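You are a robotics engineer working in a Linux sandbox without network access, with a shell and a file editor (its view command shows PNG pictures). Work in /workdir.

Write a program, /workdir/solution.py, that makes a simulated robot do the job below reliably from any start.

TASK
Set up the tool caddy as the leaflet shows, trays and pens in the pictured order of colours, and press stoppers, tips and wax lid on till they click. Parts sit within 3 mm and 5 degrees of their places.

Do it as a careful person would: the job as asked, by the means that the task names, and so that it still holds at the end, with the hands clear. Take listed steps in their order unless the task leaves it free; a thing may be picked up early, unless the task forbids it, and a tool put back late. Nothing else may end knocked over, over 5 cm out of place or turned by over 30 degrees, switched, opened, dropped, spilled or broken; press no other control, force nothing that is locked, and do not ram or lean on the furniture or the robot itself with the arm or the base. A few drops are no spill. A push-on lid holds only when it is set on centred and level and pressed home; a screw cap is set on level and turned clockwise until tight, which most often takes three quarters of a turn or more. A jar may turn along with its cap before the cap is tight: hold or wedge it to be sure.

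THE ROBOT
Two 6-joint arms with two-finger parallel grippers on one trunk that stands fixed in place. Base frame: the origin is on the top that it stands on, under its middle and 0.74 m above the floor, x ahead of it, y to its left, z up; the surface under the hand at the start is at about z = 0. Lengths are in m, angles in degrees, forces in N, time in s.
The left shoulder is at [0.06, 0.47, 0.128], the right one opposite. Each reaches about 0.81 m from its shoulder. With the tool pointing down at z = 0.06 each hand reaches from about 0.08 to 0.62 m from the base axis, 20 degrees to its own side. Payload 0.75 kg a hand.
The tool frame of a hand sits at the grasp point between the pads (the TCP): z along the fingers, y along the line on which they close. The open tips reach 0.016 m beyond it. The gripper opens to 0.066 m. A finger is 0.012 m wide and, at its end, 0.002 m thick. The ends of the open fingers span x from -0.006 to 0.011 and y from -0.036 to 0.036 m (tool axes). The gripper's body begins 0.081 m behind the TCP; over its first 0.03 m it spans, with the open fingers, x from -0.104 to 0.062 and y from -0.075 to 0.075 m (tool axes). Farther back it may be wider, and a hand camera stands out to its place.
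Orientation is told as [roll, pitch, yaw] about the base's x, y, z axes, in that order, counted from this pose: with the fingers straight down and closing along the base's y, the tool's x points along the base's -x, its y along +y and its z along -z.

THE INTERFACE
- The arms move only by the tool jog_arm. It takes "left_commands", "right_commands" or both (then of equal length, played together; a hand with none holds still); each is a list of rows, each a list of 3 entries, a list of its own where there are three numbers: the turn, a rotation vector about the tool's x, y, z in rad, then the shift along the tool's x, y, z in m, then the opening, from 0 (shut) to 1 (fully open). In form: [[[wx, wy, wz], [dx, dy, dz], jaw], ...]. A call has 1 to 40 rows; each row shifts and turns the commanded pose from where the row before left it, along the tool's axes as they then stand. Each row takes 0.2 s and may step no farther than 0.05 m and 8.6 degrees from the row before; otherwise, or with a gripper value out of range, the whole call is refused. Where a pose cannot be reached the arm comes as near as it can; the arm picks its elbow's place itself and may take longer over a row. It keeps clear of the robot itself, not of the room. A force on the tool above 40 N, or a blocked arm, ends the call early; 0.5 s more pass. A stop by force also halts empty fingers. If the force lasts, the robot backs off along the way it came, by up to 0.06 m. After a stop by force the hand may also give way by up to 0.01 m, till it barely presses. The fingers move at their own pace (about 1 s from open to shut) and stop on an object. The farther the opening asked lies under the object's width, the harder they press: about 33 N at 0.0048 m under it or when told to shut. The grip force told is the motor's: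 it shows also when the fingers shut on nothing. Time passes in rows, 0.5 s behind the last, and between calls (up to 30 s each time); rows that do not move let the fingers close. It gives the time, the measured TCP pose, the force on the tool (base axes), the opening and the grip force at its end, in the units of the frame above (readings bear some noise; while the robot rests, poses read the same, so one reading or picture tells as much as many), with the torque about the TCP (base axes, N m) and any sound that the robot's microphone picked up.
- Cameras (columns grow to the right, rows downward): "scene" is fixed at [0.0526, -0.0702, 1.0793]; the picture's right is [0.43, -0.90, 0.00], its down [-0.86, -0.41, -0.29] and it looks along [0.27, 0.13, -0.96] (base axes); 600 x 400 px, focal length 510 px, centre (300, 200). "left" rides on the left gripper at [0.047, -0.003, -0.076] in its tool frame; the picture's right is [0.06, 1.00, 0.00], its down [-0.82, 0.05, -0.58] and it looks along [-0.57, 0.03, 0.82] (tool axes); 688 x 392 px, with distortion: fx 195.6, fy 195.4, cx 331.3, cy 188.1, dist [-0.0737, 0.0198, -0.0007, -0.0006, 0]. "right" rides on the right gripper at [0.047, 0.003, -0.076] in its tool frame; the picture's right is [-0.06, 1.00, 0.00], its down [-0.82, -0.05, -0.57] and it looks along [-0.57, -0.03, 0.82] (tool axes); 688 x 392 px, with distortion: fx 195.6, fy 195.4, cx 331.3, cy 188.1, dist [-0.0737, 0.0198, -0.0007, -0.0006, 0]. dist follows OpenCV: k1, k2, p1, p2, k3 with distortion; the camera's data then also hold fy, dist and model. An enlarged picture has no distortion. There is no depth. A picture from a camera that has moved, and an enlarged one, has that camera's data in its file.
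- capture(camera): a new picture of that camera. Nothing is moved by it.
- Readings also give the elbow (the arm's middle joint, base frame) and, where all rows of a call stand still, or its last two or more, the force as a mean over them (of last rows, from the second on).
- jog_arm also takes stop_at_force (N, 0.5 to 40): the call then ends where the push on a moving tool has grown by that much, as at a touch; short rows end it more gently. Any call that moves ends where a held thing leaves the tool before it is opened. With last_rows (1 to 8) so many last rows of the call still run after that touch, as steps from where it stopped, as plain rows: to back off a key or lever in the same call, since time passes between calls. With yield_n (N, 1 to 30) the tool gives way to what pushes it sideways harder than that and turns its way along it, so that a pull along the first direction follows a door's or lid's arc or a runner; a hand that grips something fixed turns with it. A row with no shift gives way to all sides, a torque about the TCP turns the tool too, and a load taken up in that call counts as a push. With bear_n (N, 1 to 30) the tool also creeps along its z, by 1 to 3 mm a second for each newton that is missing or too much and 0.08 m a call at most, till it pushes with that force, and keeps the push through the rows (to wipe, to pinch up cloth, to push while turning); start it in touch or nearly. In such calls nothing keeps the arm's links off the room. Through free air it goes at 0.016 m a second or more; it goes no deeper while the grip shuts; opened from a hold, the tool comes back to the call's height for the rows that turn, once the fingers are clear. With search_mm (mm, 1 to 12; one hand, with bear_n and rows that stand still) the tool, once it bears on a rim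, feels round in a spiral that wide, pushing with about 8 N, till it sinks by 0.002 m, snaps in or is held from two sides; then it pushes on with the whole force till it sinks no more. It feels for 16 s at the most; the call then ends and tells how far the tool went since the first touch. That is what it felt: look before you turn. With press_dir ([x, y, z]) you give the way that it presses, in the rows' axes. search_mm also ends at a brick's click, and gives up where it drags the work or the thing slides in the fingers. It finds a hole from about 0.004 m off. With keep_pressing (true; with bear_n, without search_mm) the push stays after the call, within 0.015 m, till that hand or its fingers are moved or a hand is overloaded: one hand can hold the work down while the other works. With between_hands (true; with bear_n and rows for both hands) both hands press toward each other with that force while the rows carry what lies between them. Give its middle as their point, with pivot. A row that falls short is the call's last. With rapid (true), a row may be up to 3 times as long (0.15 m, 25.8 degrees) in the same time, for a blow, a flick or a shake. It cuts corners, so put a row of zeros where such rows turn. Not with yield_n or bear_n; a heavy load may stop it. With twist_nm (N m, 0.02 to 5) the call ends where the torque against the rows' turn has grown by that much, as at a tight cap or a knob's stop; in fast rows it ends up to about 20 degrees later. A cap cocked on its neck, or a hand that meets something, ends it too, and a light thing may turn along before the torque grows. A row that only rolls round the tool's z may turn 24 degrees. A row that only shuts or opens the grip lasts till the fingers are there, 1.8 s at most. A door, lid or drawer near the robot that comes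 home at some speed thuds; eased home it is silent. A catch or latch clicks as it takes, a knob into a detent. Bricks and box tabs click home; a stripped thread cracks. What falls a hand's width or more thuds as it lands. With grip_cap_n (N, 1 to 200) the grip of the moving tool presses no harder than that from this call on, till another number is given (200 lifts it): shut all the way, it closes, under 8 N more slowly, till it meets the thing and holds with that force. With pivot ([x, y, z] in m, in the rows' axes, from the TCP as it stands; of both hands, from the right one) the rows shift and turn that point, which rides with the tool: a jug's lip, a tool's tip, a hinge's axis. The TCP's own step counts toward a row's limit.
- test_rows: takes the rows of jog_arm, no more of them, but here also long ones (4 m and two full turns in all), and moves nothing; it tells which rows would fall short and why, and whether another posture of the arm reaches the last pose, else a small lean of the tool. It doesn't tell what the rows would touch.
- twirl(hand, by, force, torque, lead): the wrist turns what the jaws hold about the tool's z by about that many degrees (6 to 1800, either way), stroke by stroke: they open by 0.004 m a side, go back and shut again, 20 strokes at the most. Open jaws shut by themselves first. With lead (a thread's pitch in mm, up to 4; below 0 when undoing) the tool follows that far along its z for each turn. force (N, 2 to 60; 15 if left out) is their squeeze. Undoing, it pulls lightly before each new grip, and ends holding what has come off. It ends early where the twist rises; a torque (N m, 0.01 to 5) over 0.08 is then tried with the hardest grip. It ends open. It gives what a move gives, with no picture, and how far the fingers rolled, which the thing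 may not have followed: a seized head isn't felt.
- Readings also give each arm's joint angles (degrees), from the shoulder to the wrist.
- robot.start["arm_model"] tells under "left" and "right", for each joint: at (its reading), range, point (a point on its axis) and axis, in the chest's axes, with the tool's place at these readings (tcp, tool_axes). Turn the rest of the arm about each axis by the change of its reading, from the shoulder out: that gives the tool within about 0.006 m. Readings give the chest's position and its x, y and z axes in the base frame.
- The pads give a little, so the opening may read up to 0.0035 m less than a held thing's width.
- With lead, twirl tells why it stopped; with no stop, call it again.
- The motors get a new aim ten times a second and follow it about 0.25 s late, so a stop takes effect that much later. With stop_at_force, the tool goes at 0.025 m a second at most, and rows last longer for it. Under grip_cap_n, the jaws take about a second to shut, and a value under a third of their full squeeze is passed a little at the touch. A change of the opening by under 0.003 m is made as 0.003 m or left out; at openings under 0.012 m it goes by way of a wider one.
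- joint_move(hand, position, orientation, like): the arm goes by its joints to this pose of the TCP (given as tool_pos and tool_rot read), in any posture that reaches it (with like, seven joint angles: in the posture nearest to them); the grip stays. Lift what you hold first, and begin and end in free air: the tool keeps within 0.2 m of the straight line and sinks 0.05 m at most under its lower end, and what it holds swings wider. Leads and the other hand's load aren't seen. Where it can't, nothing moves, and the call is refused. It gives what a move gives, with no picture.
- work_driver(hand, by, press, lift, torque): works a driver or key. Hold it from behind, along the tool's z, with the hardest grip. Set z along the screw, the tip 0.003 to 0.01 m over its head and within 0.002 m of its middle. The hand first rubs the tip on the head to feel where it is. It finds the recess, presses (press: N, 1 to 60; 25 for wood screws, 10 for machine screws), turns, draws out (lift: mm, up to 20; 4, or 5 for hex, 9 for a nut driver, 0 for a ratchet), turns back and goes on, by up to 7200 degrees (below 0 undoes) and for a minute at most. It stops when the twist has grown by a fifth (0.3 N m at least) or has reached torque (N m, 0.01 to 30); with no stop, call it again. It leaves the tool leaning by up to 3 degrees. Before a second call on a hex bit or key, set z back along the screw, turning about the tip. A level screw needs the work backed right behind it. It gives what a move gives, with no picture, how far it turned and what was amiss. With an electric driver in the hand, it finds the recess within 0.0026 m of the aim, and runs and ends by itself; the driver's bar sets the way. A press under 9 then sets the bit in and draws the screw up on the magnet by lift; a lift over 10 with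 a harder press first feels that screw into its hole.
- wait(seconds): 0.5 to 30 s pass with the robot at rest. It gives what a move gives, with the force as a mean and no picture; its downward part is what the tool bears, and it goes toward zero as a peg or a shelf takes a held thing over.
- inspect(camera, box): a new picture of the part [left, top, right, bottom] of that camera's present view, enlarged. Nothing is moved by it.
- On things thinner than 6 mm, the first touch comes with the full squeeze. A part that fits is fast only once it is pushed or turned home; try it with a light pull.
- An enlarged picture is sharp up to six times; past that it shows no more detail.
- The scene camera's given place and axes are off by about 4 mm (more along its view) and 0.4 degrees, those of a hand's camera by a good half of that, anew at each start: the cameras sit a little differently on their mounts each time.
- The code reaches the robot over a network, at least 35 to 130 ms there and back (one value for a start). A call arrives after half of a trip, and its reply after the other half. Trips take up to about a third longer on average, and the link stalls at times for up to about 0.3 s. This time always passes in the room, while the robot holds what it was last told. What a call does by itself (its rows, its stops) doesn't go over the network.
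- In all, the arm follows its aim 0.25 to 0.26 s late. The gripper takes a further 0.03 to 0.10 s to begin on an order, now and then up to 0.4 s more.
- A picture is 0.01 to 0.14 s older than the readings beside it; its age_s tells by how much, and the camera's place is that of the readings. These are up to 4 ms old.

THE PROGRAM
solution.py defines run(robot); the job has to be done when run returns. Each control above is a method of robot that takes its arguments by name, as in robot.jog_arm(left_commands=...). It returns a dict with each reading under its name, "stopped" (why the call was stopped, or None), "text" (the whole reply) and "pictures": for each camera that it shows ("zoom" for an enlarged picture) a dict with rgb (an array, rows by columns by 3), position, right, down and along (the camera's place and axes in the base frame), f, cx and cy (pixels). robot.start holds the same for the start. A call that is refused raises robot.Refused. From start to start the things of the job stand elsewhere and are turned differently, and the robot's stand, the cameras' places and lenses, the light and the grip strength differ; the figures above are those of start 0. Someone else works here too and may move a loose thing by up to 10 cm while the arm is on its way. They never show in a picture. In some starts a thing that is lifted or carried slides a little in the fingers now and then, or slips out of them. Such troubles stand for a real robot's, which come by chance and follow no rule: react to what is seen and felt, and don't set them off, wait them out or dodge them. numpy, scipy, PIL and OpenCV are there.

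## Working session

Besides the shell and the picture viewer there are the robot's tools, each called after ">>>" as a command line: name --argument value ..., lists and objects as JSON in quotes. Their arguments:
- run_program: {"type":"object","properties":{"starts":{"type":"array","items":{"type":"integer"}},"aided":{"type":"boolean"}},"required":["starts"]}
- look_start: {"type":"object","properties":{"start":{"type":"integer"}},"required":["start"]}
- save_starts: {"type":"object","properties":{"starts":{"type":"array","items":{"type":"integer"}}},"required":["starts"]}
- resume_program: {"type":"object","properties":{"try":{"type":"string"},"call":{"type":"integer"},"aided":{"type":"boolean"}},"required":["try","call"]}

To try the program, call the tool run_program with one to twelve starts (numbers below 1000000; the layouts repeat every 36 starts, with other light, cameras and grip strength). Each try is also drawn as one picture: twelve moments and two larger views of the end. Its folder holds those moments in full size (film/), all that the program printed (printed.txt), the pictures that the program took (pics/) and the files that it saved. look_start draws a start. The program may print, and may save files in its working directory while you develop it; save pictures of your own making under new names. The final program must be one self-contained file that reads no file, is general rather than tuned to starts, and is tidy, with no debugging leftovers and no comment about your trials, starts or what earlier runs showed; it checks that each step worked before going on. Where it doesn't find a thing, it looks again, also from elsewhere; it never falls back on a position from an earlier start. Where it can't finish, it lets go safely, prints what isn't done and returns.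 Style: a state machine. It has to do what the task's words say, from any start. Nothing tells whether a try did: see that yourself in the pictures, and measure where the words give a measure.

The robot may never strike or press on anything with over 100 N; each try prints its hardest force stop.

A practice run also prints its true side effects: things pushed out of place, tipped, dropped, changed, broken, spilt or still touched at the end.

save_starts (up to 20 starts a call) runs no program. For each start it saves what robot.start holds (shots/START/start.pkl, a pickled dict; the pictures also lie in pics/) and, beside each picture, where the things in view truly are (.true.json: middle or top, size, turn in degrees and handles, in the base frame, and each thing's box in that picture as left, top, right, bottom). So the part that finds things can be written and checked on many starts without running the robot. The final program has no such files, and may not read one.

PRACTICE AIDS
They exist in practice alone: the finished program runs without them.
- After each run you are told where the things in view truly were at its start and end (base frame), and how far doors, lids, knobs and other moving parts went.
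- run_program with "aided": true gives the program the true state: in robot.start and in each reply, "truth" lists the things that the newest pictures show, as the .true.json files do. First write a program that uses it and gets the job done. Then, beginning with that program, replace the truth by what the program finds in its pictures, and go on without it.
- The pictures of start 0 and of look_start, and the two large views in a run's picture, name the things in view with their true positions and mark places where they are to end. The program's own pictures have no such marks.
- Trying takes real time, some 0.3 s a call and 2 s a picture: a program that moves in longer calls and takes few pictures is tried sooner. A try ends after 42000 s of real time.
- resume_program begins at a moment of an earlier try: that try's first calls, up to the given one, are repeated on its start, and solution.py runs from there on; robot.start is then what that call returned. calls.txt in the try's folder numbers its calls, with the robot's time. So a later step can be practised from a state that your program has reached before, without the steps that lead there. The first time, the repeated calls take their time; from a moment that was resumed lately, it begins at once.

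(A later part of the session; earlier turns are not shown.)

View /workdir/v/a.png

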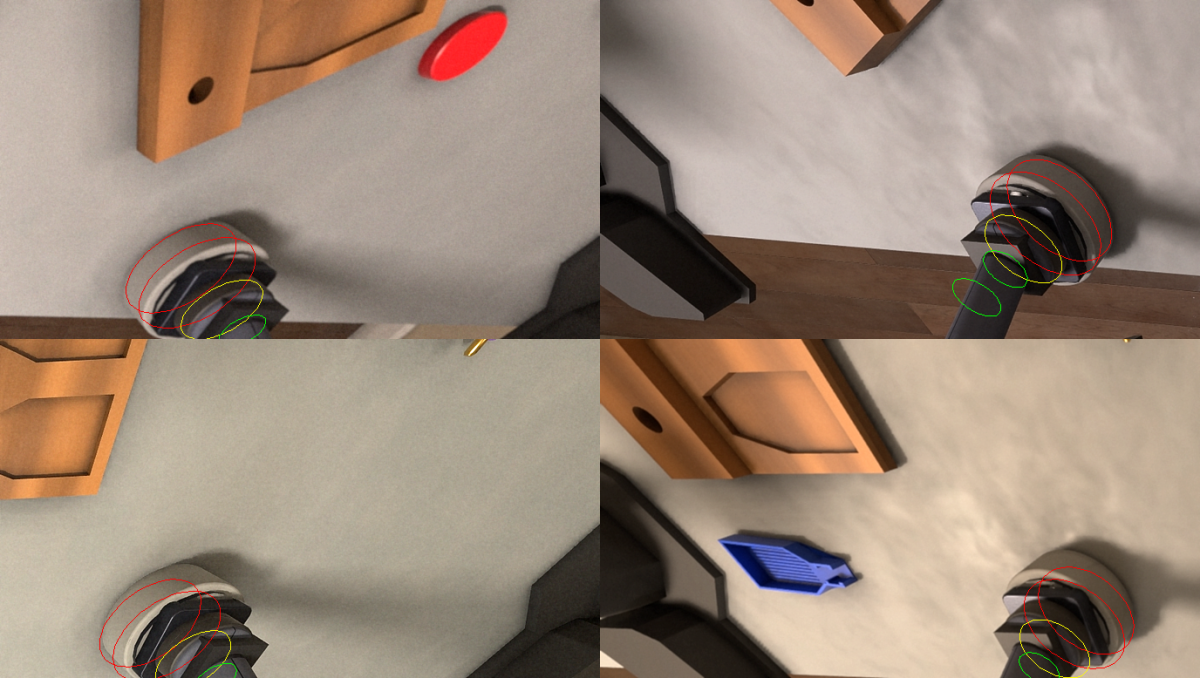

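```bash
cd /workdir && ls && wc -l src/*.py && cat src/geom.py src/tracing.py
```

```text
__pycache__
a.txt
b.txt
cal.pkl
cal2.pkl
cal3.pkl
dev.py
leaf.pkl
log6.pkl
log7.pkl
mont.py
pics
replay.py
runs
shapes_dev.py
shots
solution.py
src
start0
t1.py
t2.py
t3.py
t4.py
t5.py
t6.py
t7.py
truthlist.py
v
  214 src/arm.py
  338 src/fit.py
  166 src/geom.py
  145 src/parts.py
  125 src/plan.py
  346 src/sight.py
   26 src/tracing.py
  202 src/world.py
 1562 total
import itertools
import math

import cv2
import numpy as np
from tracing import *

# ---------------------------------------------------------------- geometry

RAD = math.pi / 180
X, Y, Z = np.eye(3)
TOOL_DOWN = np.diag([-1.0, 1.0, -1.0])


def unit(v):
    v = np.asarray(v, float)
    return v / (np.linalg.norm(v) + 1e-12)


def rot(w):
    """Rotation matrix of a rotation vector."""
    return cv2.Rodrigues(np.asarray(w, float).reshape(3, 1))[0]


def rotvec(R):
    return cv2.Rodrigues(np.ascontiguousarray(R[:3, :3], float))[0].ravel()


def rx(a):
    c, s = math.cos(a), math.sin(a)
    return np.array([[1, 0, 0], [0, c, -s], [0, s, c]])


def ry(a):
    c, s = math.cos(a), math.sin(a)
    return np.array([[c, 0, s], [0, 1, 0], [-s, 0, c]])


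def rz(a):
    c, s = math.cos(a), math.sin(a)
    return np.array([[c, -s, 0], [s, c, 0], [0, 0, 1]])


def pose(R=None, p=None):
    T = np.eye(4)
    if R is not None:
        T[:3, :3] = R
    if p is not None:
        T[:3, 3] = p
    return T


def inv(T):
    R = T[:3, :3].T
    return pose(R, -R @ T[:3, 3])


def apply(T, P):
    return np.asarray(P, float) @ T[:3, :3].T + T[:3, 3]


def shifted(T, d):
    """The pose moved by d in the base frame."""
    return pose(T[:3, :3], T[:3, 3] + np.asarray(d, float))


def gap(A, B):
    """Distance (m) and angle (rad) between two poses."""
    return (float(np.linalg.norm(A[:3, 3] - B[:3, 3])),
            float(np.linalg.norm(rotvec(A[:3, :3].T @ B[:3, :3]))))


def blend(A, B, s):
    w = rotvec(A[:3, :3].T @ B[:3, :3])
    return pose(A[:3, :3] @ rot(w * s), A[:3, 3] + s * (B[:3, 3] - A[:3, 3]))


def wrap(a):
    return (a + math.pi) % (2 * math.pi) - math.pi


def heading(v):
    return math.atan2(v[1], v[0])


def from_rpy(rpy):
    r, p, y = np.asarray(rpy, float) * RAD
    return rz(y) @ ry(p) @ rx(r) @ TOOL_DOWN


def to_rpy(R):
    M = R[:3, :3] @ TOOL_DOWN
    return [math.atan2(M[2, 1], M[2, 2]) / RAD,
            -math.asin(max(-1.0, min(1.0, M[2, 0]))) / RAD,
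            math.atan2(M[1, 0], M[0, 0]) / RAD]


# -------------------------------------------------------------- kinematics

class Chain:
    """Kinematics of one arm: six joints with a spherical wrist."""

    UPPER_BEND = math.atan2(0.06, 0.3)
    FLANGE = np.array([[0.0, 0, 1], [0, 1, 0], [-1, 0, 0]])
    USED = [0, 1, 3, 4, 5, 6]

    def __init__(self, model, chest):
        points = np.array(model["point"])
        self.side = 1.0 if model["axis"][0][2] > 0 else -1.0
        self.shoulder = points[1] + np.asarray(chest)
        self.upper = float(np.linalg.norm(points[3] - points[1]))
        self.fore = float(np.linalg.norm(points[5] - points[3]))
        self.hand = float(np.linalg.norm(np.array(model["tcp"]) - points[5]))
        self.low, self.high = (np.array(model["range"])[self.USED] * RAD).T

    def frames(self, q):
        """Joint axes, a point on each, and the pose of the tool."""
        s = self.side
        R1 = rz(s * q[0])
        lean = q[1] + self.UPPER_BEND
        elbow = self.shoulder + self.upper * (R1 @ [math.sin(lean), 0, math.cos(lean)])
        R3 = R1 @ ry(q[1] + q[2] - math.pi / 2)
        wrist = elbow + self.fore * R3[:, 0]
        R4 = R3 @ rx(s * q[3])
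        R6 = R4 @ ry(q[4]) @ rx(s * q[5])
        axes = np.array([s * Z, R1[:, 1], R1[:, 1], s * R3[:, 0], R4[:, 1], s * R6[:, 0]])
        points = np.array([self.shoulder, self.shoulder, elbow, wrist, wrist, wrist])
        return axes, points, pose(R6 @ self.FLANGE, wrist + self.hand * R6[:, 0])

    def forward(self, q):
        return self.frames(q)[2]

    def jacobian(self, q):
        """Rows: the tool's shift, then its turn, both in base axes."""
        axes, points, T = self.frames(q)
        return np.vstack([np.cross(axes, T[:3, 3] - points).T, axes.T])

    def solve(self, T, flipped=False):
        """Joint angles for a tool pose (elbow up), ranges unchecked; None beyond reach."""
        d = T[:3, 3] - self.hand * T[:3, 2] - self.shoulder
        a, b, c = self.upper, self.fore, math.sqrt(d @ d)
        if not abs(a - b) + 0.02 < c < a + b:
            return None
        turn = math.atan2(d[1], d[0])
        lean = (math.atan2(math.hypot(d[0], d[1]), d[2])
                - math.acos((a * a + c * c - b * b) / (2 * a * c)))
        q2 = lean - self.UPPER_BEND
        q3 = math.pi - math.acos((a * a + b * b - c * c) / (2 * a * b)) + self.UPPER_BEND
        M = (rz(turn) @ ry(q2 + q3 - math.pi / 2)).T @ T[:3, :3] @ self.FLANGE.T
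        k = -1.0 if flipped else 1.0
        q5 = k * math.acos(max(-1.0, min(1.0, M[0, 0])))
        q4 = math.atan2(k * M[1, 0], -k * M[2, 0])
        q6 = math.atan2(k * M[0, 1], k * M[0, 2])
        s = self.side
        return np.array([s * turn, q2, q3, s * q4, q5, s * q6])

    def nearest(self, T, like):
        """The solution in the same wrist posture as the joint angles like."""
        found = [q for q in (self.solve(T), self.solve(T, True)) if q is not None]
        if not found:
            return None
        found = [like + wrap(q - like) for q in found]
        return min(found, key=lambda q: np.abs(q - like).sum())

    def margin(self, q):
        return float(min((q - self.low).min(), (self.high - q).min()))
"""dev only: lines that start with 'trace' are removed by the build"""
import numpy as np, cv2, os, pickle
ON={'print':False,'views':[], 'n':0}
def fmt(a):
    if isinstance(a,np.ndarray): return '['+' '.join(f'{x:.1f}' for x in a.ravel())+']'
    if isinstance(a,(float,np.floating)): return f'{a:.2f}'
    return str(a)
def trace(*a):
    if ON['print']: print('    .',*[fmt(x) for x in a],flush=True)
def trace_sound(r):
    for l in r['text'].split('\n'):
        if not l.startswith(('t:','left_','right_','chest','left joints','right joints','stops so far')): trace('>>',l[:200])
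def trace_view(v): ON['n']+=1; v.number=ON['n']
def trace_fit(tag,view,fit,T0=None):
    if not ON['print']: return
    im=view.rgb.copy()
    for t in fit.traces:
        if t.view is view:
            uv,_=t.lines(fit.T); w=t.match(fit.T,1.0)[1]/t.weight
            for p,x in zip(uv,w): cv2.circle(im,(int(p[0]*4),int(p[1]*4)),4,(0,255,0) if x>0.4 else (255,0,255),-1,cv2.LINE_AA,2)
    os.makedirs('fits',exist_ok=True); name=f"{view.number:03d}_{tag.replace(' ','-')}"
    cv2.putText(im,f'{name} {fit.score:.2f}',(4,16),0,0.55,(255,255,0),1); cv2.imwrite(f'fits/{name}.jpg',im[...,::-1])
    d=''
    if T0 is not None:
        d=fmt((fit.T[:3,3]-T0[:3,3])*1000)+fmt(np.degrees(cv2.Rodrigues(fit.T[:3,:3]@T0[:3,:3].T)[0]))
    trace('fit',name,fit.score,d)
```

```bash
cd /workdir && cat src/fit.py src/parts.py
```

```text
from geom import *

# ------------------------------------------------------ pictures and models

class View:
    """An undistorted picture with its pinhole camera (pose: camera to base)."""

    def __init__(self, picture, camera_pose=None):
        self.rgb = np.ascontiguousarray(picture["rgb"])
        self.height, self.width = self.rgb.shape[:2]
        self.f = float(picture["f"])
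        self.centre = np.array([picture["cx"], picture["cy"]], float) - 0.5
        self.pose = camera_of(picture) if camera_pose is None else camera_pose
        self.cache = {}

    def project(self, P):
        C = apply(inv(self.pose), P)
        return self.f * C[..., :2] / np.maximum(C[..., 2:], 1e-4) + self.centre

    def rays(self, uv):
        d = (np.asarray(uv, float) - self.centre) / self.f
        return np.concatenate([d, np.ones(d.shape[:-1] + (1,))], -1) @ self.pose[:3, :3].T

    def on_level(self, uv, z):
        """Where the rays through these pixels meet the level plane at height z."""
        d, eye = self.rays(uv), self.pose[:3, 3]
        return eye + d * ((z - eye[2]) / np.minimum(d[..., 2:], -1e-6))

    def inside(self, uv, border=0):
        return ((uv[..., 0] >= border) & (uv[..., 0] <= self.width - 1 - border)
                & (uv[..., 1] >= border) & (uv[..., 1] <= self.height - 1 - border))

    def pixels_per_m(self, point):
        return self.f / max(0.02, apply(inv(self.pose), point)[2])

    def smooth(self, sigma):
        """Blurred brightness and two colour differences."""
        if sigma not in self.cache:
            mix = np.array([[0.33, 0.34, 0.33], [0.7, -0.7, 0], [0.4, 0.4, -0.8]], np.float32)
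            image = cv2.transform(self.rgb.astype(np.float32), mix)
            self.cache[sigma] = cv2.GaussianBlur(image, (0, 0), sigma)
        return self.cache[sigma]


def camera_of(picture):
    u, _, vt = np.linalg.svd(np.array([picture["right"], picture["down"], picture["along"]]).T)
    return pose(u @ vt, picture["position"])


def sample(image, uv):
    uv = np.asarray(uv, np.float32)
    flat = uv.reshape(-1, 2)
    rows = -(-len(flat) // 1024)
    grid = np.zeros((rows * 1024, 2), np.float32)
    grid[:len(flat)] = flat
    out = cv2.remap(image, grid.reshape(rows, 1024, 2), None, cv2.INTER_LINEAR,
                    borderMode=cv2.BORDER_REPLICATE)
    return out.reshape((-1,) + image.shape[2:])[:len(flat)].reshape(uv.shape[:-1] + image.shape[2:])


class Shape:
    """A body as its edges (with both face normals) and its triangles."""

    def __init__(self):
        self.edges = np.zeros((0, 4, 3))
        self.weight = np.zeros(0)
        self.outline_only = np.zeros(0, bool)
        self.triangles = np.zeros((0, 3, 3))

    def loft(self, rings, weights=None, sides=1.0, curved=False, ends=(-Z, Z), caps=(True, True)):
        """Adds the surface through rings that run anticlockwise, seen from the last one."""
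        rings = np.asarray(rings, float)
        after = np.roll(rings, -1, 1)
        normals = np.cross(after[1:] - rings[:-1], rings[1:] - after[:-1])
        normals /= np.linalg.norm(normals, axis=2, keepdims=True) + 1e-15
        count = rings.shape[1]
        faces = np.concatenate([np.broadcast_to(ends[0], (1, count, 3)), normals,
                                np.broadcast_to(ends[1], (1, count, 3))])
        weights = np.ones(len(rings)) if weights is None else np.asarray(weights, float)
        sides = np.broadcast_to(sides, (len(rings) - 1, count))
        around = np.stack([rings, after, faces[:-1], faces[1:]], 2).reshape(-1, 4, 3)
        upward = np.stack([rings[:-1], rings[1:], normals, np.roll(normals, 1, 1)], 2).reshape(-1, 4, 3)
        weight = np.r_[np.repeat(weights, count), sides.ravel()]
        outline = np.r_[np.repeat(weights < 0, count), np.full(len(upward), curved) | (sides.ravel() < 0)]
        keep = weight != 0
        self.edges = np.concatenate([self.edges, np.concatenate([around, upward])[keep]])
        self.weight = np.r_[self.weight, np.abs(weight[keep])]
        self.outline_only = np.r_[self.outline_only, outline[keep]]
        coarse = rings[:, ::3] if curved else rings
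        after = np.roll(coarse, -1, 1)
        parts = [self.triangles,
                 np.stack([coarse[:-1], after[:-1], after[1:]], 2).reshape(-1, 3, 3),
                 np.stack([coarse[:-1], after[1:], coarse[1:]], 2).reshape(-1, 3, 3)]
        for ring, capped in zip(coarse[[0, -1]], caps):
            if capped:
                parts.append(np.stack([np.broadcast_to(ring[0], ring[2:].shape), ring[1:-1], ring[2:]], 1))
        self.triangles = np.concatenate(parts)
        return self

    def prism(self, outline, low, high, **options):
        return self.loft([level(outline, low), level(outline, high)], **options)

    def hollow(self, outline, low, high, **options):
        """Adds a pocket that is open at the top."""
        return self.loft([level(outline, low)[::-1], level(outline, high)[::-1]],
                         ends=(Z, Z), caps=(False, False), **options)

    def turned(self, profile, **options):
        """Adds a body of revolution from (radius, height) pairs."""
        return self.loft([level(circle(r), z) for r, z in profile], curved=True, **options)

    @property
    def vertices(self):
        return self.triangles.reshape(-1, 3)

    def points(self, eye, spacing):
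        """Points on the edges that face the eye: edge numbers and places along them."""
        a, b, n1, n2 = self.edges.transpose(1, 0, 2)
        sight = eye - (a + b) / 2
        sight /= np.linalg.norm(sight, axis=1, keepdims=True)
        front1, front2 = (n1 * sight).sum(1) > 0, (n2 * sight).sum(1) > 0
        concave = (np.cross(n1, n2) * (b - a)).sum(1) > 1e-9
        seen = np.where(self.outline_only, (front1 ^ front2) & ~concave,
                        np.where(concave, front1 & front2, front1 | front2))
        length = np.linalg.norm(np.cross(b - a, sight), axis=1) * seen
        ends = np.cumsum(length)
        marks = np.arange(spacing / 2, ends[-1], spacing)
        index = np.searchsorted(ends, marks)
        return index, 1 - (ends[index] - marks) / length[index]

    def at(self, index, share):
        a, b = self.edges[index, 0], self.edges[index, 1]
        return a + share[:, None] * (b - a), (b - a) / np.linalg.norm(b - a, axis=1, keepdims=True)

    def hides(self, P, eye, clear=0.0006):
        """Which of the points (in this shape's frame) the shape hides from the eye."""
        a, b, c = (self.triangles - eye).transpose(1, 0, 2)
        sides = np.stack([np.cross(a, b), np.cross(b, c), np.cross(c, a)])
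        volume = (sides[0] * c).sum(1)
        sides = (sides * np.sign(volume)[:, None]).astype(np.float32)
        d = P - eye
        reach = np.linalg.norm(d, axis=1)
        s0, s1, s2 = (d / reach[:, None]).astype(np.float32) @ sides.transpose(0, 2, 1)
        hit = (s0 > 0) & (s1 > 0) & (s2 > 0)
        return (hit & (np.abs(volume) < (s0 + s1 + s2) * (reach[:, None] - clear))).any(1)


def level(outline, z):
    outline = np.asarray(outline, float)
    return np.c_[outline, np.full(len(outline), z)]


def circle(radius, centre=(0, 0), count=48):
    a = np.arange(count) * 2 * math.pi / count
    return np.c_[np.cos(a), np.sin(a)] * radius + centre


def rectangle(x0, x1, y0, y1):
    return np.array([[x0, y0], [x1, y0], [x1, y1], [x0, y1]], float)


def mirrored(half):
    """A whole outline from its right half, given from front to back."""
    half = np.asarray(half, float)
    return np.vstack([half, half[::-1] * [-1, 1]])


# ------------------------------------------------------------ edge fitting

def cover(view, bodies, grow=0):
    """Mask of the pixels that convex bodies (arrays of corners in the base frame) cover."""
    mask = np.zeros((view.height, view.width), np.uint8)
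    for corners in bodies:
        ahead = apply(inv(view.pose), corners)[:, 2] > 0.004
        if ahead.sum() >= 3:
            uv = np.clip(view.project(corners[ahead]), -8000, 8000)
            cv2.fillConvexPoly(mask, cv2.convexHull(np.round(uv).astype(np.int32)), 1)
    return cv2.dilate(mask, np.ones((2 * grow + 1,) * 2, np.uint8)) if grow else mask


class Trace:
    """The visible edge points of posed shapes in one view, and the picture's edges near them."""

    def __init__(self, view, T, group, blockers=(), mask=None, count=320):
        self.view = view
        bodies = [(shape, T @ place) for shape, place in group] + list(blockers)
        eye = view.pose[:3, 3]
        middle = view.on_level([view.width / 2, view.height / 2], T[2, 3])
        size = max(np.ptp(shape.vertices, axis=0).max() for shape, _ in group)
        near = T[:3, 3] if size < 0.15 or np.linalg.norm(middle - T[:3, 3]) > 0.2 else middle
        self.scale = view.pixels_per_m(near)
        spacing = max(3.0 / self.scale, min(size, view.width / self.scale) / 90)
        found = []
        for number, (shape, place) in enumerate(group):
            index, share = shape.points(apply(inv(T @ place), eye), spacing)
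            P, D = shape.at(index, share)
            found.append(np.c_[apply(place, P), D @ place[:3, :3].T, shape.weight[index],
                               np.full(len(P), number), index, share])
        rows = np.vstack(found)
        world = apply(T, rows[:, :3])
        uv = view.project(world)
        keep = view.inside(uv, 3) & (apply(inv(view.pose), world)[:, 2] > 0.02)
        if mask is not None:
            keep &= sample(mask, uv) == 0
        rows = rows[keep]
        rows = rows[np.unique(np.linspace(0, len(rows) - 1, min(len(rows), 2 * count)).astype(int))]
        for shape, place in bodies:
            if len(rows):
                back = inv(place)
                rows = rows[~shape.hides(apply(back @ T, rows[:, :3]), apply(back, eye))]
        self.P, self.D, self.weight, self.source = rows[:, :3], rows[:, 3:6], rows[:, 6], rows[:, 7:]

    def __len__(self):
        return len(self.P)

    def lines(self, T):
        """Picture positions and unit normals of the points at this pose."""
        uv = self.view.project(apply(T, self.P))
        along = self.view.project(apply(T, self.P + 1e-4 * self.D)) - uv
        along /= np.linalg.norm(along, axis=1, keepdims=True) + 1e-12
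        return uv, along[:, ::-1] * [1, -1]

    def search(self, T, radius, most=4):
        """Finds the strongest edges of the picture across each point, within radius pixels."""
        self.uv, self.normal = self.lines(T)
        step = 0.5 if radius <= 8 else 1.0 if radius <= 20 else 2.0
        steps = np.arange(-radius - 2 * step, radius + 2.5 * step, step)
        across = self.uv[:, None] + steps[:, None] * self.normal[:, None]
        along = self.normal[:, None, ::-1] * [1, -1] * (1 + step)
        image = self.view.smooth(0.4 + 0.8 * step)
        profile = sum(sample(image, across + k * along) for k in (-1, 0, 1)) / 3
        slope = np.linalg.norm(profile[:, 2:] - profile[:, :-2], axis=2) / (2 * step)
        before, here, behind = slope[:, :-2], slope[:, 1:-1], slope[:, 2:]
        contrast = here * (0.6 + 0.8 * step) / (25 + profile[:, 2:-2, 0])
        contrast = np.where((here >= before) & (here > behind), contrast, 0)
        best = np.argsort(-contrast, axis=1)[:, :most]
        pick = lambda a: np.take_along_axis(a, best, 1)
        bend = np.minimum(pick(before) - 2 * pick(here) + pick(behind), -1e-6)
        self.offset = steps[2:-2][best] + step * np.clip((pick(before) - pick(behind)) / (2 * bend), -1, 1)
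        self.strength = pick(contrast) ** 2 / (pick(contrast) ** 2 + 0.02 ** 2)

    def match(self, T, sigma):
        """Distance to the likeliest edges, the weight of each point, and the Jacobian."""
        M = inv(self.view.pose) @ T
        C = apply(M, self.P)
        uv = self.view.f * C[:, :2] / C[:, 2:] + self.view.centre
        miss = self.offset - ((uv - self.uv) * self.normal).sum(1, keepdims=True)
        likely = self.strength * np.exp(-0.5 * (miss / sigma) ** 2)
        total = likely.sum(1) + 1e-9
        pull = np.c_[self.normal, -(self.normal * C[:, :2]).sum(1) / C[:, 2]] * (self.view.f / C[:, 2:])
        pull = pull @ M[:3, :3]
        return ((likely * miss).sum(1) / total, self.weight * total / (total + 0.3),
                np.c_[pull, np.cross(self.P, pull)])

    def best_shift(self, T, radius):
        """The shift in the picture, within radius pixels, that puts most points on edges."""
        step = max(1.0, radius / 12)
        image = self.view.smooth(round(0.4 + 0.6 * step, 1))
        light = (0.6 + 0.6 * step) / (25 + image[..., :1])
        gx = cv2.Sobel(image, -1, 1, 0, ksize=1) * light / 2
        gy = cv2.Sobel(image, -1, 0, 1, ksize=1) * light / 2
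        tensor = np.stack([(gx * gx).sum(2), (gx * gy).sum(2), (gy * gy).sum(2)], 2)
        few = slice(None, None, 1 + len(self) // 160)
        uv, n = (a[few] for a in self.lines(T))
        span = np.arange(-radius, radius + step / 2, step)
        shifts = np.stack(np.meshgrid(span, span), -1).reshape(-1, 2)
        t = sample(tensor, uv + shifts[:, None])
        across = t[..., 0] * n[:, 0] ** 2 + 2 * t[..., 1] * n[:, 0] * n[:, 1] + t[..., 2] * n[:, 1] ** 2
        power = np.maximum(across - 3 * (t[..., 0] + t[..., 2] - across), 0)
        score = (power / (power + 0.035 ** 2)) @ self.weight[few]
        return shifts[np.argmax(score * (1 - 0.12 * (shifts ** 2).sum(1) / radius ** 2))]


def nudged(T, step):
    return T @ pose(rot(step[3:]), step[:3])


def offset_of(T0, T):
    D = inv(T0) @ T
    return np.r_[D[:3, 3], rotvec(D)]


class Fit:
    """A fitted pose, the share of edge points that the picture bears out, and its information."""

    def __init__(self, T, score=0.0, information=None, traces=()):
        self.T, self.score, self.traces = T, score, traces
        self.information = np.zeros((6, 6)) if information is None else information


def fit_pose(views, group, T0, prior, reach, blockers=(), masks=None, slide=0.0):
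    """Fits rigidly joined shapes to the edges in the views.

    prior is the 6 x 6 information about the pose (shift, then turn, in its own axes),
    reach how far (m) an edge may lie from its guess, slide how far the whole may.
    """
    masks = masks or [None] * len(views)
    T = T0

    def trace():
        found = [Trace(v, T, group, blockers, m) for v, m in zip(views, masks)]
        return [t for t in found if len(t) >= 12]

    traces = trace()
    if traces and slide:
        first = traces[0]
        shift = first.best_shift(T, max(4.0, slide * first.scale))
        uv, normal = first.lines(T)
        first.search(T, 2)
        J = first.match(T, 1.0)[2]
        H = J.T @ J / len(J) * 4 + prior + np.diag([0, 0, 0, 1e5, 1e5, 1e5])
        T = nudged(T, np.linalg.solve(H, J.T @ (normal @ shift) / len(J) * 4))
        traces = trace()
    H = np.zeros((6, 6))
    for stage, share in enumerate((1.0, 0.45, 0.0)):
        if stage == 2:
            traces = trace()
        if not traces:
            return Fit(T0)
        radii = [float(np.clip(reach * share * t.scale, 3.0, 40.0)) for t in traces]
        for t, radius in zip(traces, radii):
            t.search(T, radius)
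        for narrowing in (0.55, 0.55, 0.45, 0.45, 0.35, 0.3, 0.25, 0.25):
            H, g = np.zeros((6, 6)), np.zeros(6)
            for t, radius in zip(traces, radii):
                sigma = max(0.8, radius * narrowing)
                miss, weight, J = t.match(T, sigma)
                weight = weight * min(1.0, 40 / len(t)) / (0.5 * sigma) ** 2
                H += (J.T * weight) @ J
                g += J.T @ (weight * miss)
            T = nudged(T, np.linalg.solve(H + prior, g - prior @ offset_of(T0, T)))
    weights = [t.match(T, 1.0)[1].sum() * 1.3 / t.weight.sum() for t in traces]
    return Fit(T, float(np.average(weights, weights=[len(t) for t in traces])), H, traces)


def spread(shift, turn):
    """Information for a pose known to these shifts (m) and turns (degrees) in its own axes."""
    return np.diag(1 / np.r_[np.broadcast_to(shift, 3), np.broadcast_to(turn, 3) * RAD] ** 2)
from fit import *

# ---------------------------------------------------- the things of the job

MM = 0.001
POCKET_FLOOR = 0.012
HOLE_FLOOR = 0.008
TRAY_SEATS = [pose(None, [x * MM, -0.026, POCKET_FLOOR]) for x in (-96, -32, 32, 96)]
PEN_SEATS = [pose(None, [x * MM, 0.058, HOLE_FLOOR]) for x in (-96, -36, 24)]
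POT_SEAT = pose(None, [0.096, 0.058, POCKET_FLOOR])
STOPPER_SEAT = pose(None, [0, 0.0371, 0.002])
LID_SEAT = pose(None, [0, 0, 0.0145])
TIP_SEAT = pose(None, [0, 0, 0.103])
PEN_REST_FLOOR = 0.012
# The rest's rails and plate: from and to where along a pen that lies on it, and their height.
PEN_REST = [(0.011, 0.023, 0.021), (0.081, 0.093, 0.021), (0.011, 0.093, 0.006)]


def caddy_shape():
    shape = Shape().prism(rectangle(-132, 132, -83, 83) * MM, 0, 0.018, weights=[0.5, 1], caps=(False, False))
    shape.prism(rectangle(-132, 54, 30, 83) * MM, 0.018, 0.034, weights=[0.5, 1], ends=(Z, Z))
    pocket = mirrored([[23.15, -46.6], [23.15, 12.25], [10.9, 46.65]]) * MM
    for seat in TRAY_SEATS:
        shape.hollow(pocket + seat[:2, 3], POCKET_FLOOR, 0.018)
    for seat in PEN_SEATS:
        shape.hollow(circle(0.00735, seat[:2, 3]), HOLE_FLOOR, 0.034, curved=True, sides=0, weights=[0, 1])
    return shape.hollow(circle(0.01755, POT_SEAT[:2, 3]), POCKET_FLOOR, 0.018, curved=True, sides=0)


def tray_shape():
    base = mirrored([[22.6, -46], [22.6, 12], [10.5, 46]]) * MM
    wall = mirrored([[22.6, -46], [22.6, 12], [10.55, 28.1], [10.55, 46], [6.05, 46], [6.05, 42.6],
                     [8.45, 42.6], [8.45, 31.7], [6.05, 31.7], [6.05, 29.35], [8.45, 29.35],
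                     [8.46, 27.4], [20.5, 11.4], [20.5, -43.8]]) * MM
    shape = Shape().prism(base, 0, 0.002, weights=[0.6, 0.3], sides=0, caps=(False, False))
    return shape.prism(wall, 0.002, 0.017, weights=[0.3, 1], sides=0.5, ends=(Z, Z), caps=(False, False))


def stopper_shape():
    rings = [(6.8, 3.7, 0), (8.1, 5, 2.05), (8.1, 5, 27), (7.0, 3.6, 28)]
    return Shape().loft([level(rectangle(-x, x, -y, y), z) * MM for x, y, z in rings])


def tip_shape():
    shape = Shape().turned(np.array([(3.1, 1.2), (4.56, 0), (7, 0), (7, 13.06), (4.96, 16.04)]) * MM,
                           weights=[1, 1, 1, 0.5, 1])
    return shape.prism(rectangle(-5.34, 5.34, -1.45, 1.45) * MM, 0.01604, 0.0258, weights=[0, 1])


def pot_shape():
    profile = np.array([(17, 0), (17, 14.05), (15, 14.06), (15, 19), (14.04, 20.1), (12.86, 20.11)]) * MM
    return Shape().turned(profile, weights=[1, 1, 0.01, 0.01, 1, 1])


def lid_shape():
    return Shape().turned(np.array([(17.5, 0), (17.5, 10), (16.3, 11)]) * MM)


def pen_shape():
    shape = Shape().turned(np.array([(4.65, 0), (6.9, 2), (6.9, 100), (6.1, 103)]) * MM, weights=[1, -1, -1, 1])
    return shape.turned(np.array([(2.9, 103), (2.9, 109.5), (2.3, 111.2), (1, 112)]) * MM, weights=[0, -1, -1, -1])


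class Kind:
    """A sort of thing.

    turns: how many of its turns about z look alike; sink: how far it goes into its seat;
    grips: (closing axis, point, width), where no axis means any across z; lowest: the least height
    of the fingers over its foot; face: the points whose outline has its colour.
    """

    def __init__(self, name, shape, colours, turns, sink=0.0, grips=(), lowest=0.002, clicks=False, face=None):
        self.name, self.shape, self.colours, self.turns = name, shape, colours, turns
        self.sink, self.grips, self.lowest, self.clicks = sink, grips, lowest, clicks
        self.group = [(shape, np.eye(4))]
        low, high = shape.vertices.min(0), shape.vertices.max(0)
        self.middle, self.half = (low + high) / 2, (high - low) / 2
        self.corners = box_points(low, high, 1.0)
        self.hull = np.unique(shape.vertices, axis=0)
        self.face = self.hull if face is None else face
        self.skin = np.vstack([self.hull[::1 + len(self.hull) // 60], box_points(low * 0.7, high * [0.7, 0.7, 1], 0.012)])

    def resting(self, R, middle, floor=0.0):
        """The pose with this orientation that has its middle over a point and rests at floor."""
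        T = pose(R, np.r_[middle[:2], 0] - R @ self.middle)
        return shifted(T, Z * (floor - apply(T, self.hull)[:, 2].min()))


def box_points(low, high, spacing):
    """Points over the surface of a box, its corners included."""
    axes = [np.linspace(a, b, math.ceil((b - a) / spacing) + 1) for a, b in zip(low, high)]
    grid = np.stack(np.meshgrid(*axes), -1).reshape(-1, 3)
    return grid[(np.isclose(grid, low) | np.isclose(grid, high)).any(1)]


ROUND = 24
CADDY = Kind("caddy", caddy_shape(), ["wood"], 1)
TRAY = Kind("tray", tray_shape(), ["green", "white", "pink", "blue"], 1, 0.006,
            [(X, (0, -0.012, 0.008), 0.0452)], lowest=0.0085)
STOPPER = Kind("stopper", stopper_shape(), ["yellow"] * 4, 2, 0.015,
               [(X, (0, 0, 0.0215), 0.0162), (Y, (0, 0, 0.0215), 0.01), (Z, (0, 0, 0.014), 0.028)], clicks=True)
POT = Kind("wax pot", pot_shape(), ["wax"], ROUND, 0.006, [(None, (0, 0, 0.008), 0.034)], lowest=0.008,
           face=level(circle(0.0129, count=16), 0.0201))
LID = Kind("lid", lid_shape(), ["red"], ROUND, 0.0056, [(None, (0, 0, 0.004), 0.035)], lowest=0.003, clicks=True)
PEN = Kind("pen", pen_shape(), ["purple", "orange", "teal"], ROUND, 0.026, [(None, (0, 0, z), 0.0138) for z in (0.058, 0.046)])
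TIP = Kind("tip", tip_shape(), ["white"] * 3, 2, 0.009, [(None, (0, 0, 0.0075), 0.014)], clicks=True)
KINDS = [TRAY, STOPPER, POT, LID, PEN, TIP]


class Thing:
    """One part: where it is (None if not known), and its seat on the caddy or on its host."""

    def __init__(self, kind, colour):
        self.kind, self.colour = kind, colour
        self.T = self.host = self.seat = None
        self.seated = self.clicked = False
        self.setbacks = 0

    @property
    def name(self):
        if self.host:
            return f"{self.kind.name} of the {self.host.name}"
        return f"{self.colour} {self.kind.name}" if len(self.kind.colours) > 1 else self.kind.name

    @property
    def middle(self):
        return apply(self.T, self.kind.middle)

    def corners(self, grow=0.0):
        return apply(self.T, self.kind.corners + grow * np.sign(self.kind.corners - self.kind.middle))


# ------------------------------------------------------------------ the hand

FINGER_END = np.array([0.0037, 0, 0.0153])
# Sections of a finger: z, the span in x, and its inner and outer face beyond the opening.
FINGER = np.array([(15.3, -1.3, 8.7, -0.2, 1.4), (-20, -14.3, 15.5, 3.4, 17.8),
                   (-45, -29, 29, 6, 28), (-80, -24, 24, 8, 28)]) * MM
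HAND_BOXES = np.array([[(-25, -78, -104), (25, 78, -80)], [(25, -14, -104), (61, 14, -78)],
                       [(-47, -35, -200), (27, 35, -104)], [(-106, -27, -148), (-47, 27, -106)]]) * MM


def finger_corners(opening, side, heights=FINGER[:, 0]):
    x0, x1, inner, outer = (np.interp(-heights, -FINGER[:, 0], FINGER[:, k]) for k in range(1, 5))
    return np.vstack([np.c_[x, side * (opening / 2 + y), heights] for x in (x0, x1) for y in (inner, outer)])
```

```bash
cd /workdir && cat src/arm.py
```

```text
from parts import *

# ---------------------------------------------------------------- the arms

FULL_OPENING = 0.066


class Setback(Exception):
    """A step did not work; the job looks again and goes on from there."""


class Arm:
    """One arm with its hand camera: calibrated kinematics and moves that allow for friction."""

    # Prior spreads: the stand's shift and turn, the joints' zeros, the camera's shift and turn.
    SPREAD = np.r_[0.006, 0.006, 0.002, np.array([0.3, 0.3, 0.3, 1.5, 0.4, 0.5, 2.5, 2.5, 2.5]) * RAD,
                   [0.003] * 3, [0.25 * RAD] * 3]
    STIFFNESS = np.array([200.0, 280.0, 330.0, 70.0, 95.0, 30.0])

    def __init__(self, robot, name):
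        start = robot.start
        self.robot, self.name = robot, name
        self.chain = Chain(start["arm_model"][name], start["chest position"])
        self.note(start)
        self.aim, self.bias, self.jaw = self.q.copy(), np.zeros(6), 1.0
        self.optics = {k: v for k, v in start["pictures"][name].items() if k != "rgb"}
        self.size = np.array(start["pictures"][name]["rgb"].shape[1::-1])
        self.drawn_mount = inv(self.chain.forward(self.q)) @ camera_of(self.optics)
        self.calibrate(np.zeros(len(self.SPREAD)))
        self.grey = self.thing = self.hold = self.goal = None
        self.clicks, self.astray = 0, False
        self.parking = self.solve(pose(TOOL_DOWN, [0.3, self.chain.shoulder[1], 0.3]))

    # Kinematics

    def calibrate(self, errors):
        self.errors = errors
        shoulder = pose(None, self.chain.shoulder)
        self.stand = nudged(shoulder, errors[:6]) @ inv(shoulder)
        self.zeros = errors[6:12]
        self.mount = nudged(self.drawn_mount, errors[12:])

    def tool(self, q=None):
        """The true pose of the tool at these joint readings."""
        return self.stand @ self.chain.forward((self.q if q is None else q) + self.zeros)

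    def camera(self, q=None):
        return self.tool(q) @ self.mount

    def solve(self, T):
        """Joint readings for a true tool pose; None out of reach or near a singular posture."""
        q = self.chain.solve(inv(self.stand) @ T)
        if q is None:
            return None
        q = q - self.zeros
        usable = (self.chain.margin(q) > 4 * RAD and q[2] > 30 * RAD and q[4] > 12 * RAD
                  and abs(q[3]) < 140 * RAD)
        return q if usable else None

    def line(self, start, goal, step=0.01, rows=1):
        """Joint readings along a straight move of the tool; None if it leaves the reach."""
        distance, angle = gap(start, goal)
        count = max(rows, math.ceil(distance / step), math.ceil(angle / (3 * RAD)))
        path = [self.solve(blend(start, goal, (k + 1) / count)) for k in range(count)]
        if any(q is None for q in path) or np.abs(np.diff(path, axis=0)).max(initial=0) > 0.6:
            return None
        return path

    # Friction

    def play(self, q):
        """Where each joint rests against its aim under gravity, and half its dead band."""
        axes, points, T = self.chain.frames(q)
        torque = np.zeros(6)
        for weight, at, last in ((7.8, 0.3 * points[1] + 0.7 * points[2], 2),
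                                 (7.4, (points[2] + points[3]) / 2, 3),
                                 (8.3, apply(T, [-0.018, 0, -0.115]), 6)):
            torque[:last] -= weight * np.cross(axes, at - points)[:last, 2]
        sag = np.array([0, 0.22, 0.4, -0.05, -0.04, 0]) + np.array([0, 0.153, 0, 0.6, 0.6, 0.5]) * torque
        band = np.array([0.13, 0.5 + 0.08 * abs(torque[1]), 0.42, 0.15, 0.22, 0.14])
        return sag * RAD, band * RAD

    def lead(self):
        """How far each aim lies ahead of its joint."""
        return self.aim - self.q + self.play(self.q)[0] - self.bias

    # Commands

    def fuse(self, reading):
        """The joint angles that agree best with their own readings and with a reading of the tool."""
        T = self.chain.forward(self.joints)
        miss = np.r_[reading[:3, 3] - T[:3, 3], rotvec(reading[:3, :3] @ T[:3, :3].T)]
        J = self.chain.jacobian(self.joints)
        noise = spread(0.00012, 0.12)
        return self.joints + np.linalg.solve(J.T @ noise @ J + np.eye(6) / (0.04 * RAD) ** 2, J.T @ noise @ miss)

    def note(self, reply):
        self.joints = np.array(reply[self.name + "_joint angles"])[Chain.USED] * RAD
        self.q = self.fuse(pose(from_rpy(reply[self.name + "_tool_rot"]), reply[self.name + "_tool_pos"]))
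        self.width = reply[self.name + "_grip_width"]
        self.force = np.array(reply.get(self.name + "_mean force") or reply[self.name + "_wrist_force"])
        self.reply = reply

    def reset(self, q):
        """Goes to q by the joints, after which the arm's aim is known again."""
        T = self.chain.forward(q)
        self.note(self.robot.joint_move(hand=self.name, position=T[:3, 3].tolist(), orientation=to_rpy(T),
                                        like=np.insert(q / RAD, 2, 0.0).tolist()))
        self.aim, self.bias, self.astray = q.copy(), np.zeros(6), False

    def send(self, aims, opening=None):
        """Plays joint aims as rows."""
        self.jaw = self.jaw if opening is None else float(np.clip(opening / FULL_OPENING, 0, 1))
        rows, at, before = [], self.chain.forward(self.aim), self.aim
        for aim in aims:
            count = int(np.abs(aim - before).max() / (10 * RAD))
            while True:
                count += 1
                marks = [self.chain.forward(before + (aim - before) * k / count) for k in range(count + 1)]
                if (np.max([gap(a, b) for a, b in zip(marks, marks[1:])], 0) < (0.045, 8 * RAD)).all():
                    break
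            for mark in marks[1:]:
                step = offset_of(at, mark).round(4)
                rows.append([step[3:].tolist(), step[:3].tolist(), self.jaw])
                at = nudged(at, step)
            before = aim
        for first in range(0, len(rows), 40):
            self.note(self.robot.jog_arm(**{self.name + "_commands": rows[first:first + 40]}))
            self.clicks += "click" in self.reply["text"]
            trace_sound(self.reply)
            if self.reply["stopped"]:
                self.aim, self.astray = self.q.copy(), True
                raise Setback(self.reply["stopped"])
        self.aim = before

    def follow(self, path, opening=None, free=True):
        """Takes the joints along a path, each led through its dead band first."""
        lead, start = self.lead(), self.q
        aims, before, run = [], start, np.zeros(6)
        for q in path:
            move = q - before
            sag, band = self.play(q)
            way = np.sign(move)
            least = band * np.where(np.abs(run + move) > 1.0 * RAD, 1.0, 0.9)
            wanted = np.where(np.abs(move) > 0.015 * RAD, way * np.clip(way * lead, least, band + 0.3 * RAD),
                              np.clip(lead, -0.8 * band, 0.8 * band))
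            if not aims and np.abs(wanted - lead).max() > 0.2 * RAD:
                aims.append(start - self.play(start)[0] + self.bias + lead + 0.8 * (wanted - lead))
            aims.append(q - sag + self.bias + wanted)
            run = np.where(run * move >= 0, run + move, move)
            lead, before = wanted, q
        self.send(aims, opening)
        if free:
            slid = np.abs(run) - np.sign(run) * (before - self.q) > 1.0 * RAD
            self.bias += 0.25 * np.where(slid, self.lead() - np.sign(run) * self.play(self.q)[1], 0)

    def move(self, *poses, step=0.01, rows=3, opening=None, free=True):
        """Takes the tool along straight lines through these poses."""
        path, at = [], self.tool() if free else self.goal
        for T in poses:
            piece = self.line(at, T, step, rows)
            if piece is None:
                raise Setback("a straight move is out of reach")
            path, at = path + piece, T
        self.goal = at
        self.follow(path, opening, free)

    def settle(self, T, point, tolerance, tries=5):
        """Moves until a point of the tool is where pose T has it, within tolerance sideways and twice that in height."""
        for _ in range(tries):
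            self.move(T)
            miss = apply(self.tool(), point) - apply(T, point)
            trace("settle", miss * 1000)
            if np.linalg.norm(miss * [1, 1, 0.5]) < tolerance:
                break

    def grip(self, opening):
        self.send([self.aim], opening)

    def pushing(self, point, force):
        """The change of aim that makes the tool push with this force at a point (both in base axes)."""
        axes, points, _ = self.chain.frames(self.q + self.zeros)
        return np.cross(axes, point - points) @ force / self.STIFFNESS

    # Pictures

    def aimed(self, eye, target, up):
        """The tool pose that puts the camera at eye, with the target in the part of its view above the fingers."""
        along = unit(np.subtract(target, eye))
        right = unit(np.cross(along, up))
        return pose(np.c_[right, np.cross(along, right), along] @ rx(-27 * RAD), eye) @ inv(self.mount)

    def look(self, points=None, most=6.0):
        """An enlarged picture that holds these points (base frame), or the whole view."""
        low, high = np.zeros(2), self.size.astype(float)
        if points is not None:
            C = apply(inv(self.camera()), points)
            xy = np.clip(C[:, :2] / np.maximum(C[:, 2:], 0.01), -2, 2)
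            square = np.minimum((xy ** 2).sum(1, keepdims=True), 4)
            k1, k2 = self.optics["dist"][:2]
            uv = xy * (1 + k1 * square + k2 * square ** 2) * self.optics["f"] + [self.optics["cx"], self.optics["cy"]]
            uv = np.clip(uv, 0, self.size)
            half = self.size * max(0.5 / most, (np.ptp(uv, axis=0) / self.size).max() / 2)
            middle = np.clip((uv.min(0) + uv.max(0)) / 2, half, self.size - half)
            low, high = middle - half, middle + half
        return self.zoom(np.r_[low, high])

    def zoom(self, box):
        picture = self.robot.inspect(camera=self.name, box=[int(round(b)) for b in box])["pictures"]["zoom"]
        q = self.fuse(camera_of(picture) @ inv(self.drawn_mount))
        view = View(picture, self.camera(q))
        view.arm, view.q, view.opening = self, q, self.width
        trace_view(view)
        return view
```

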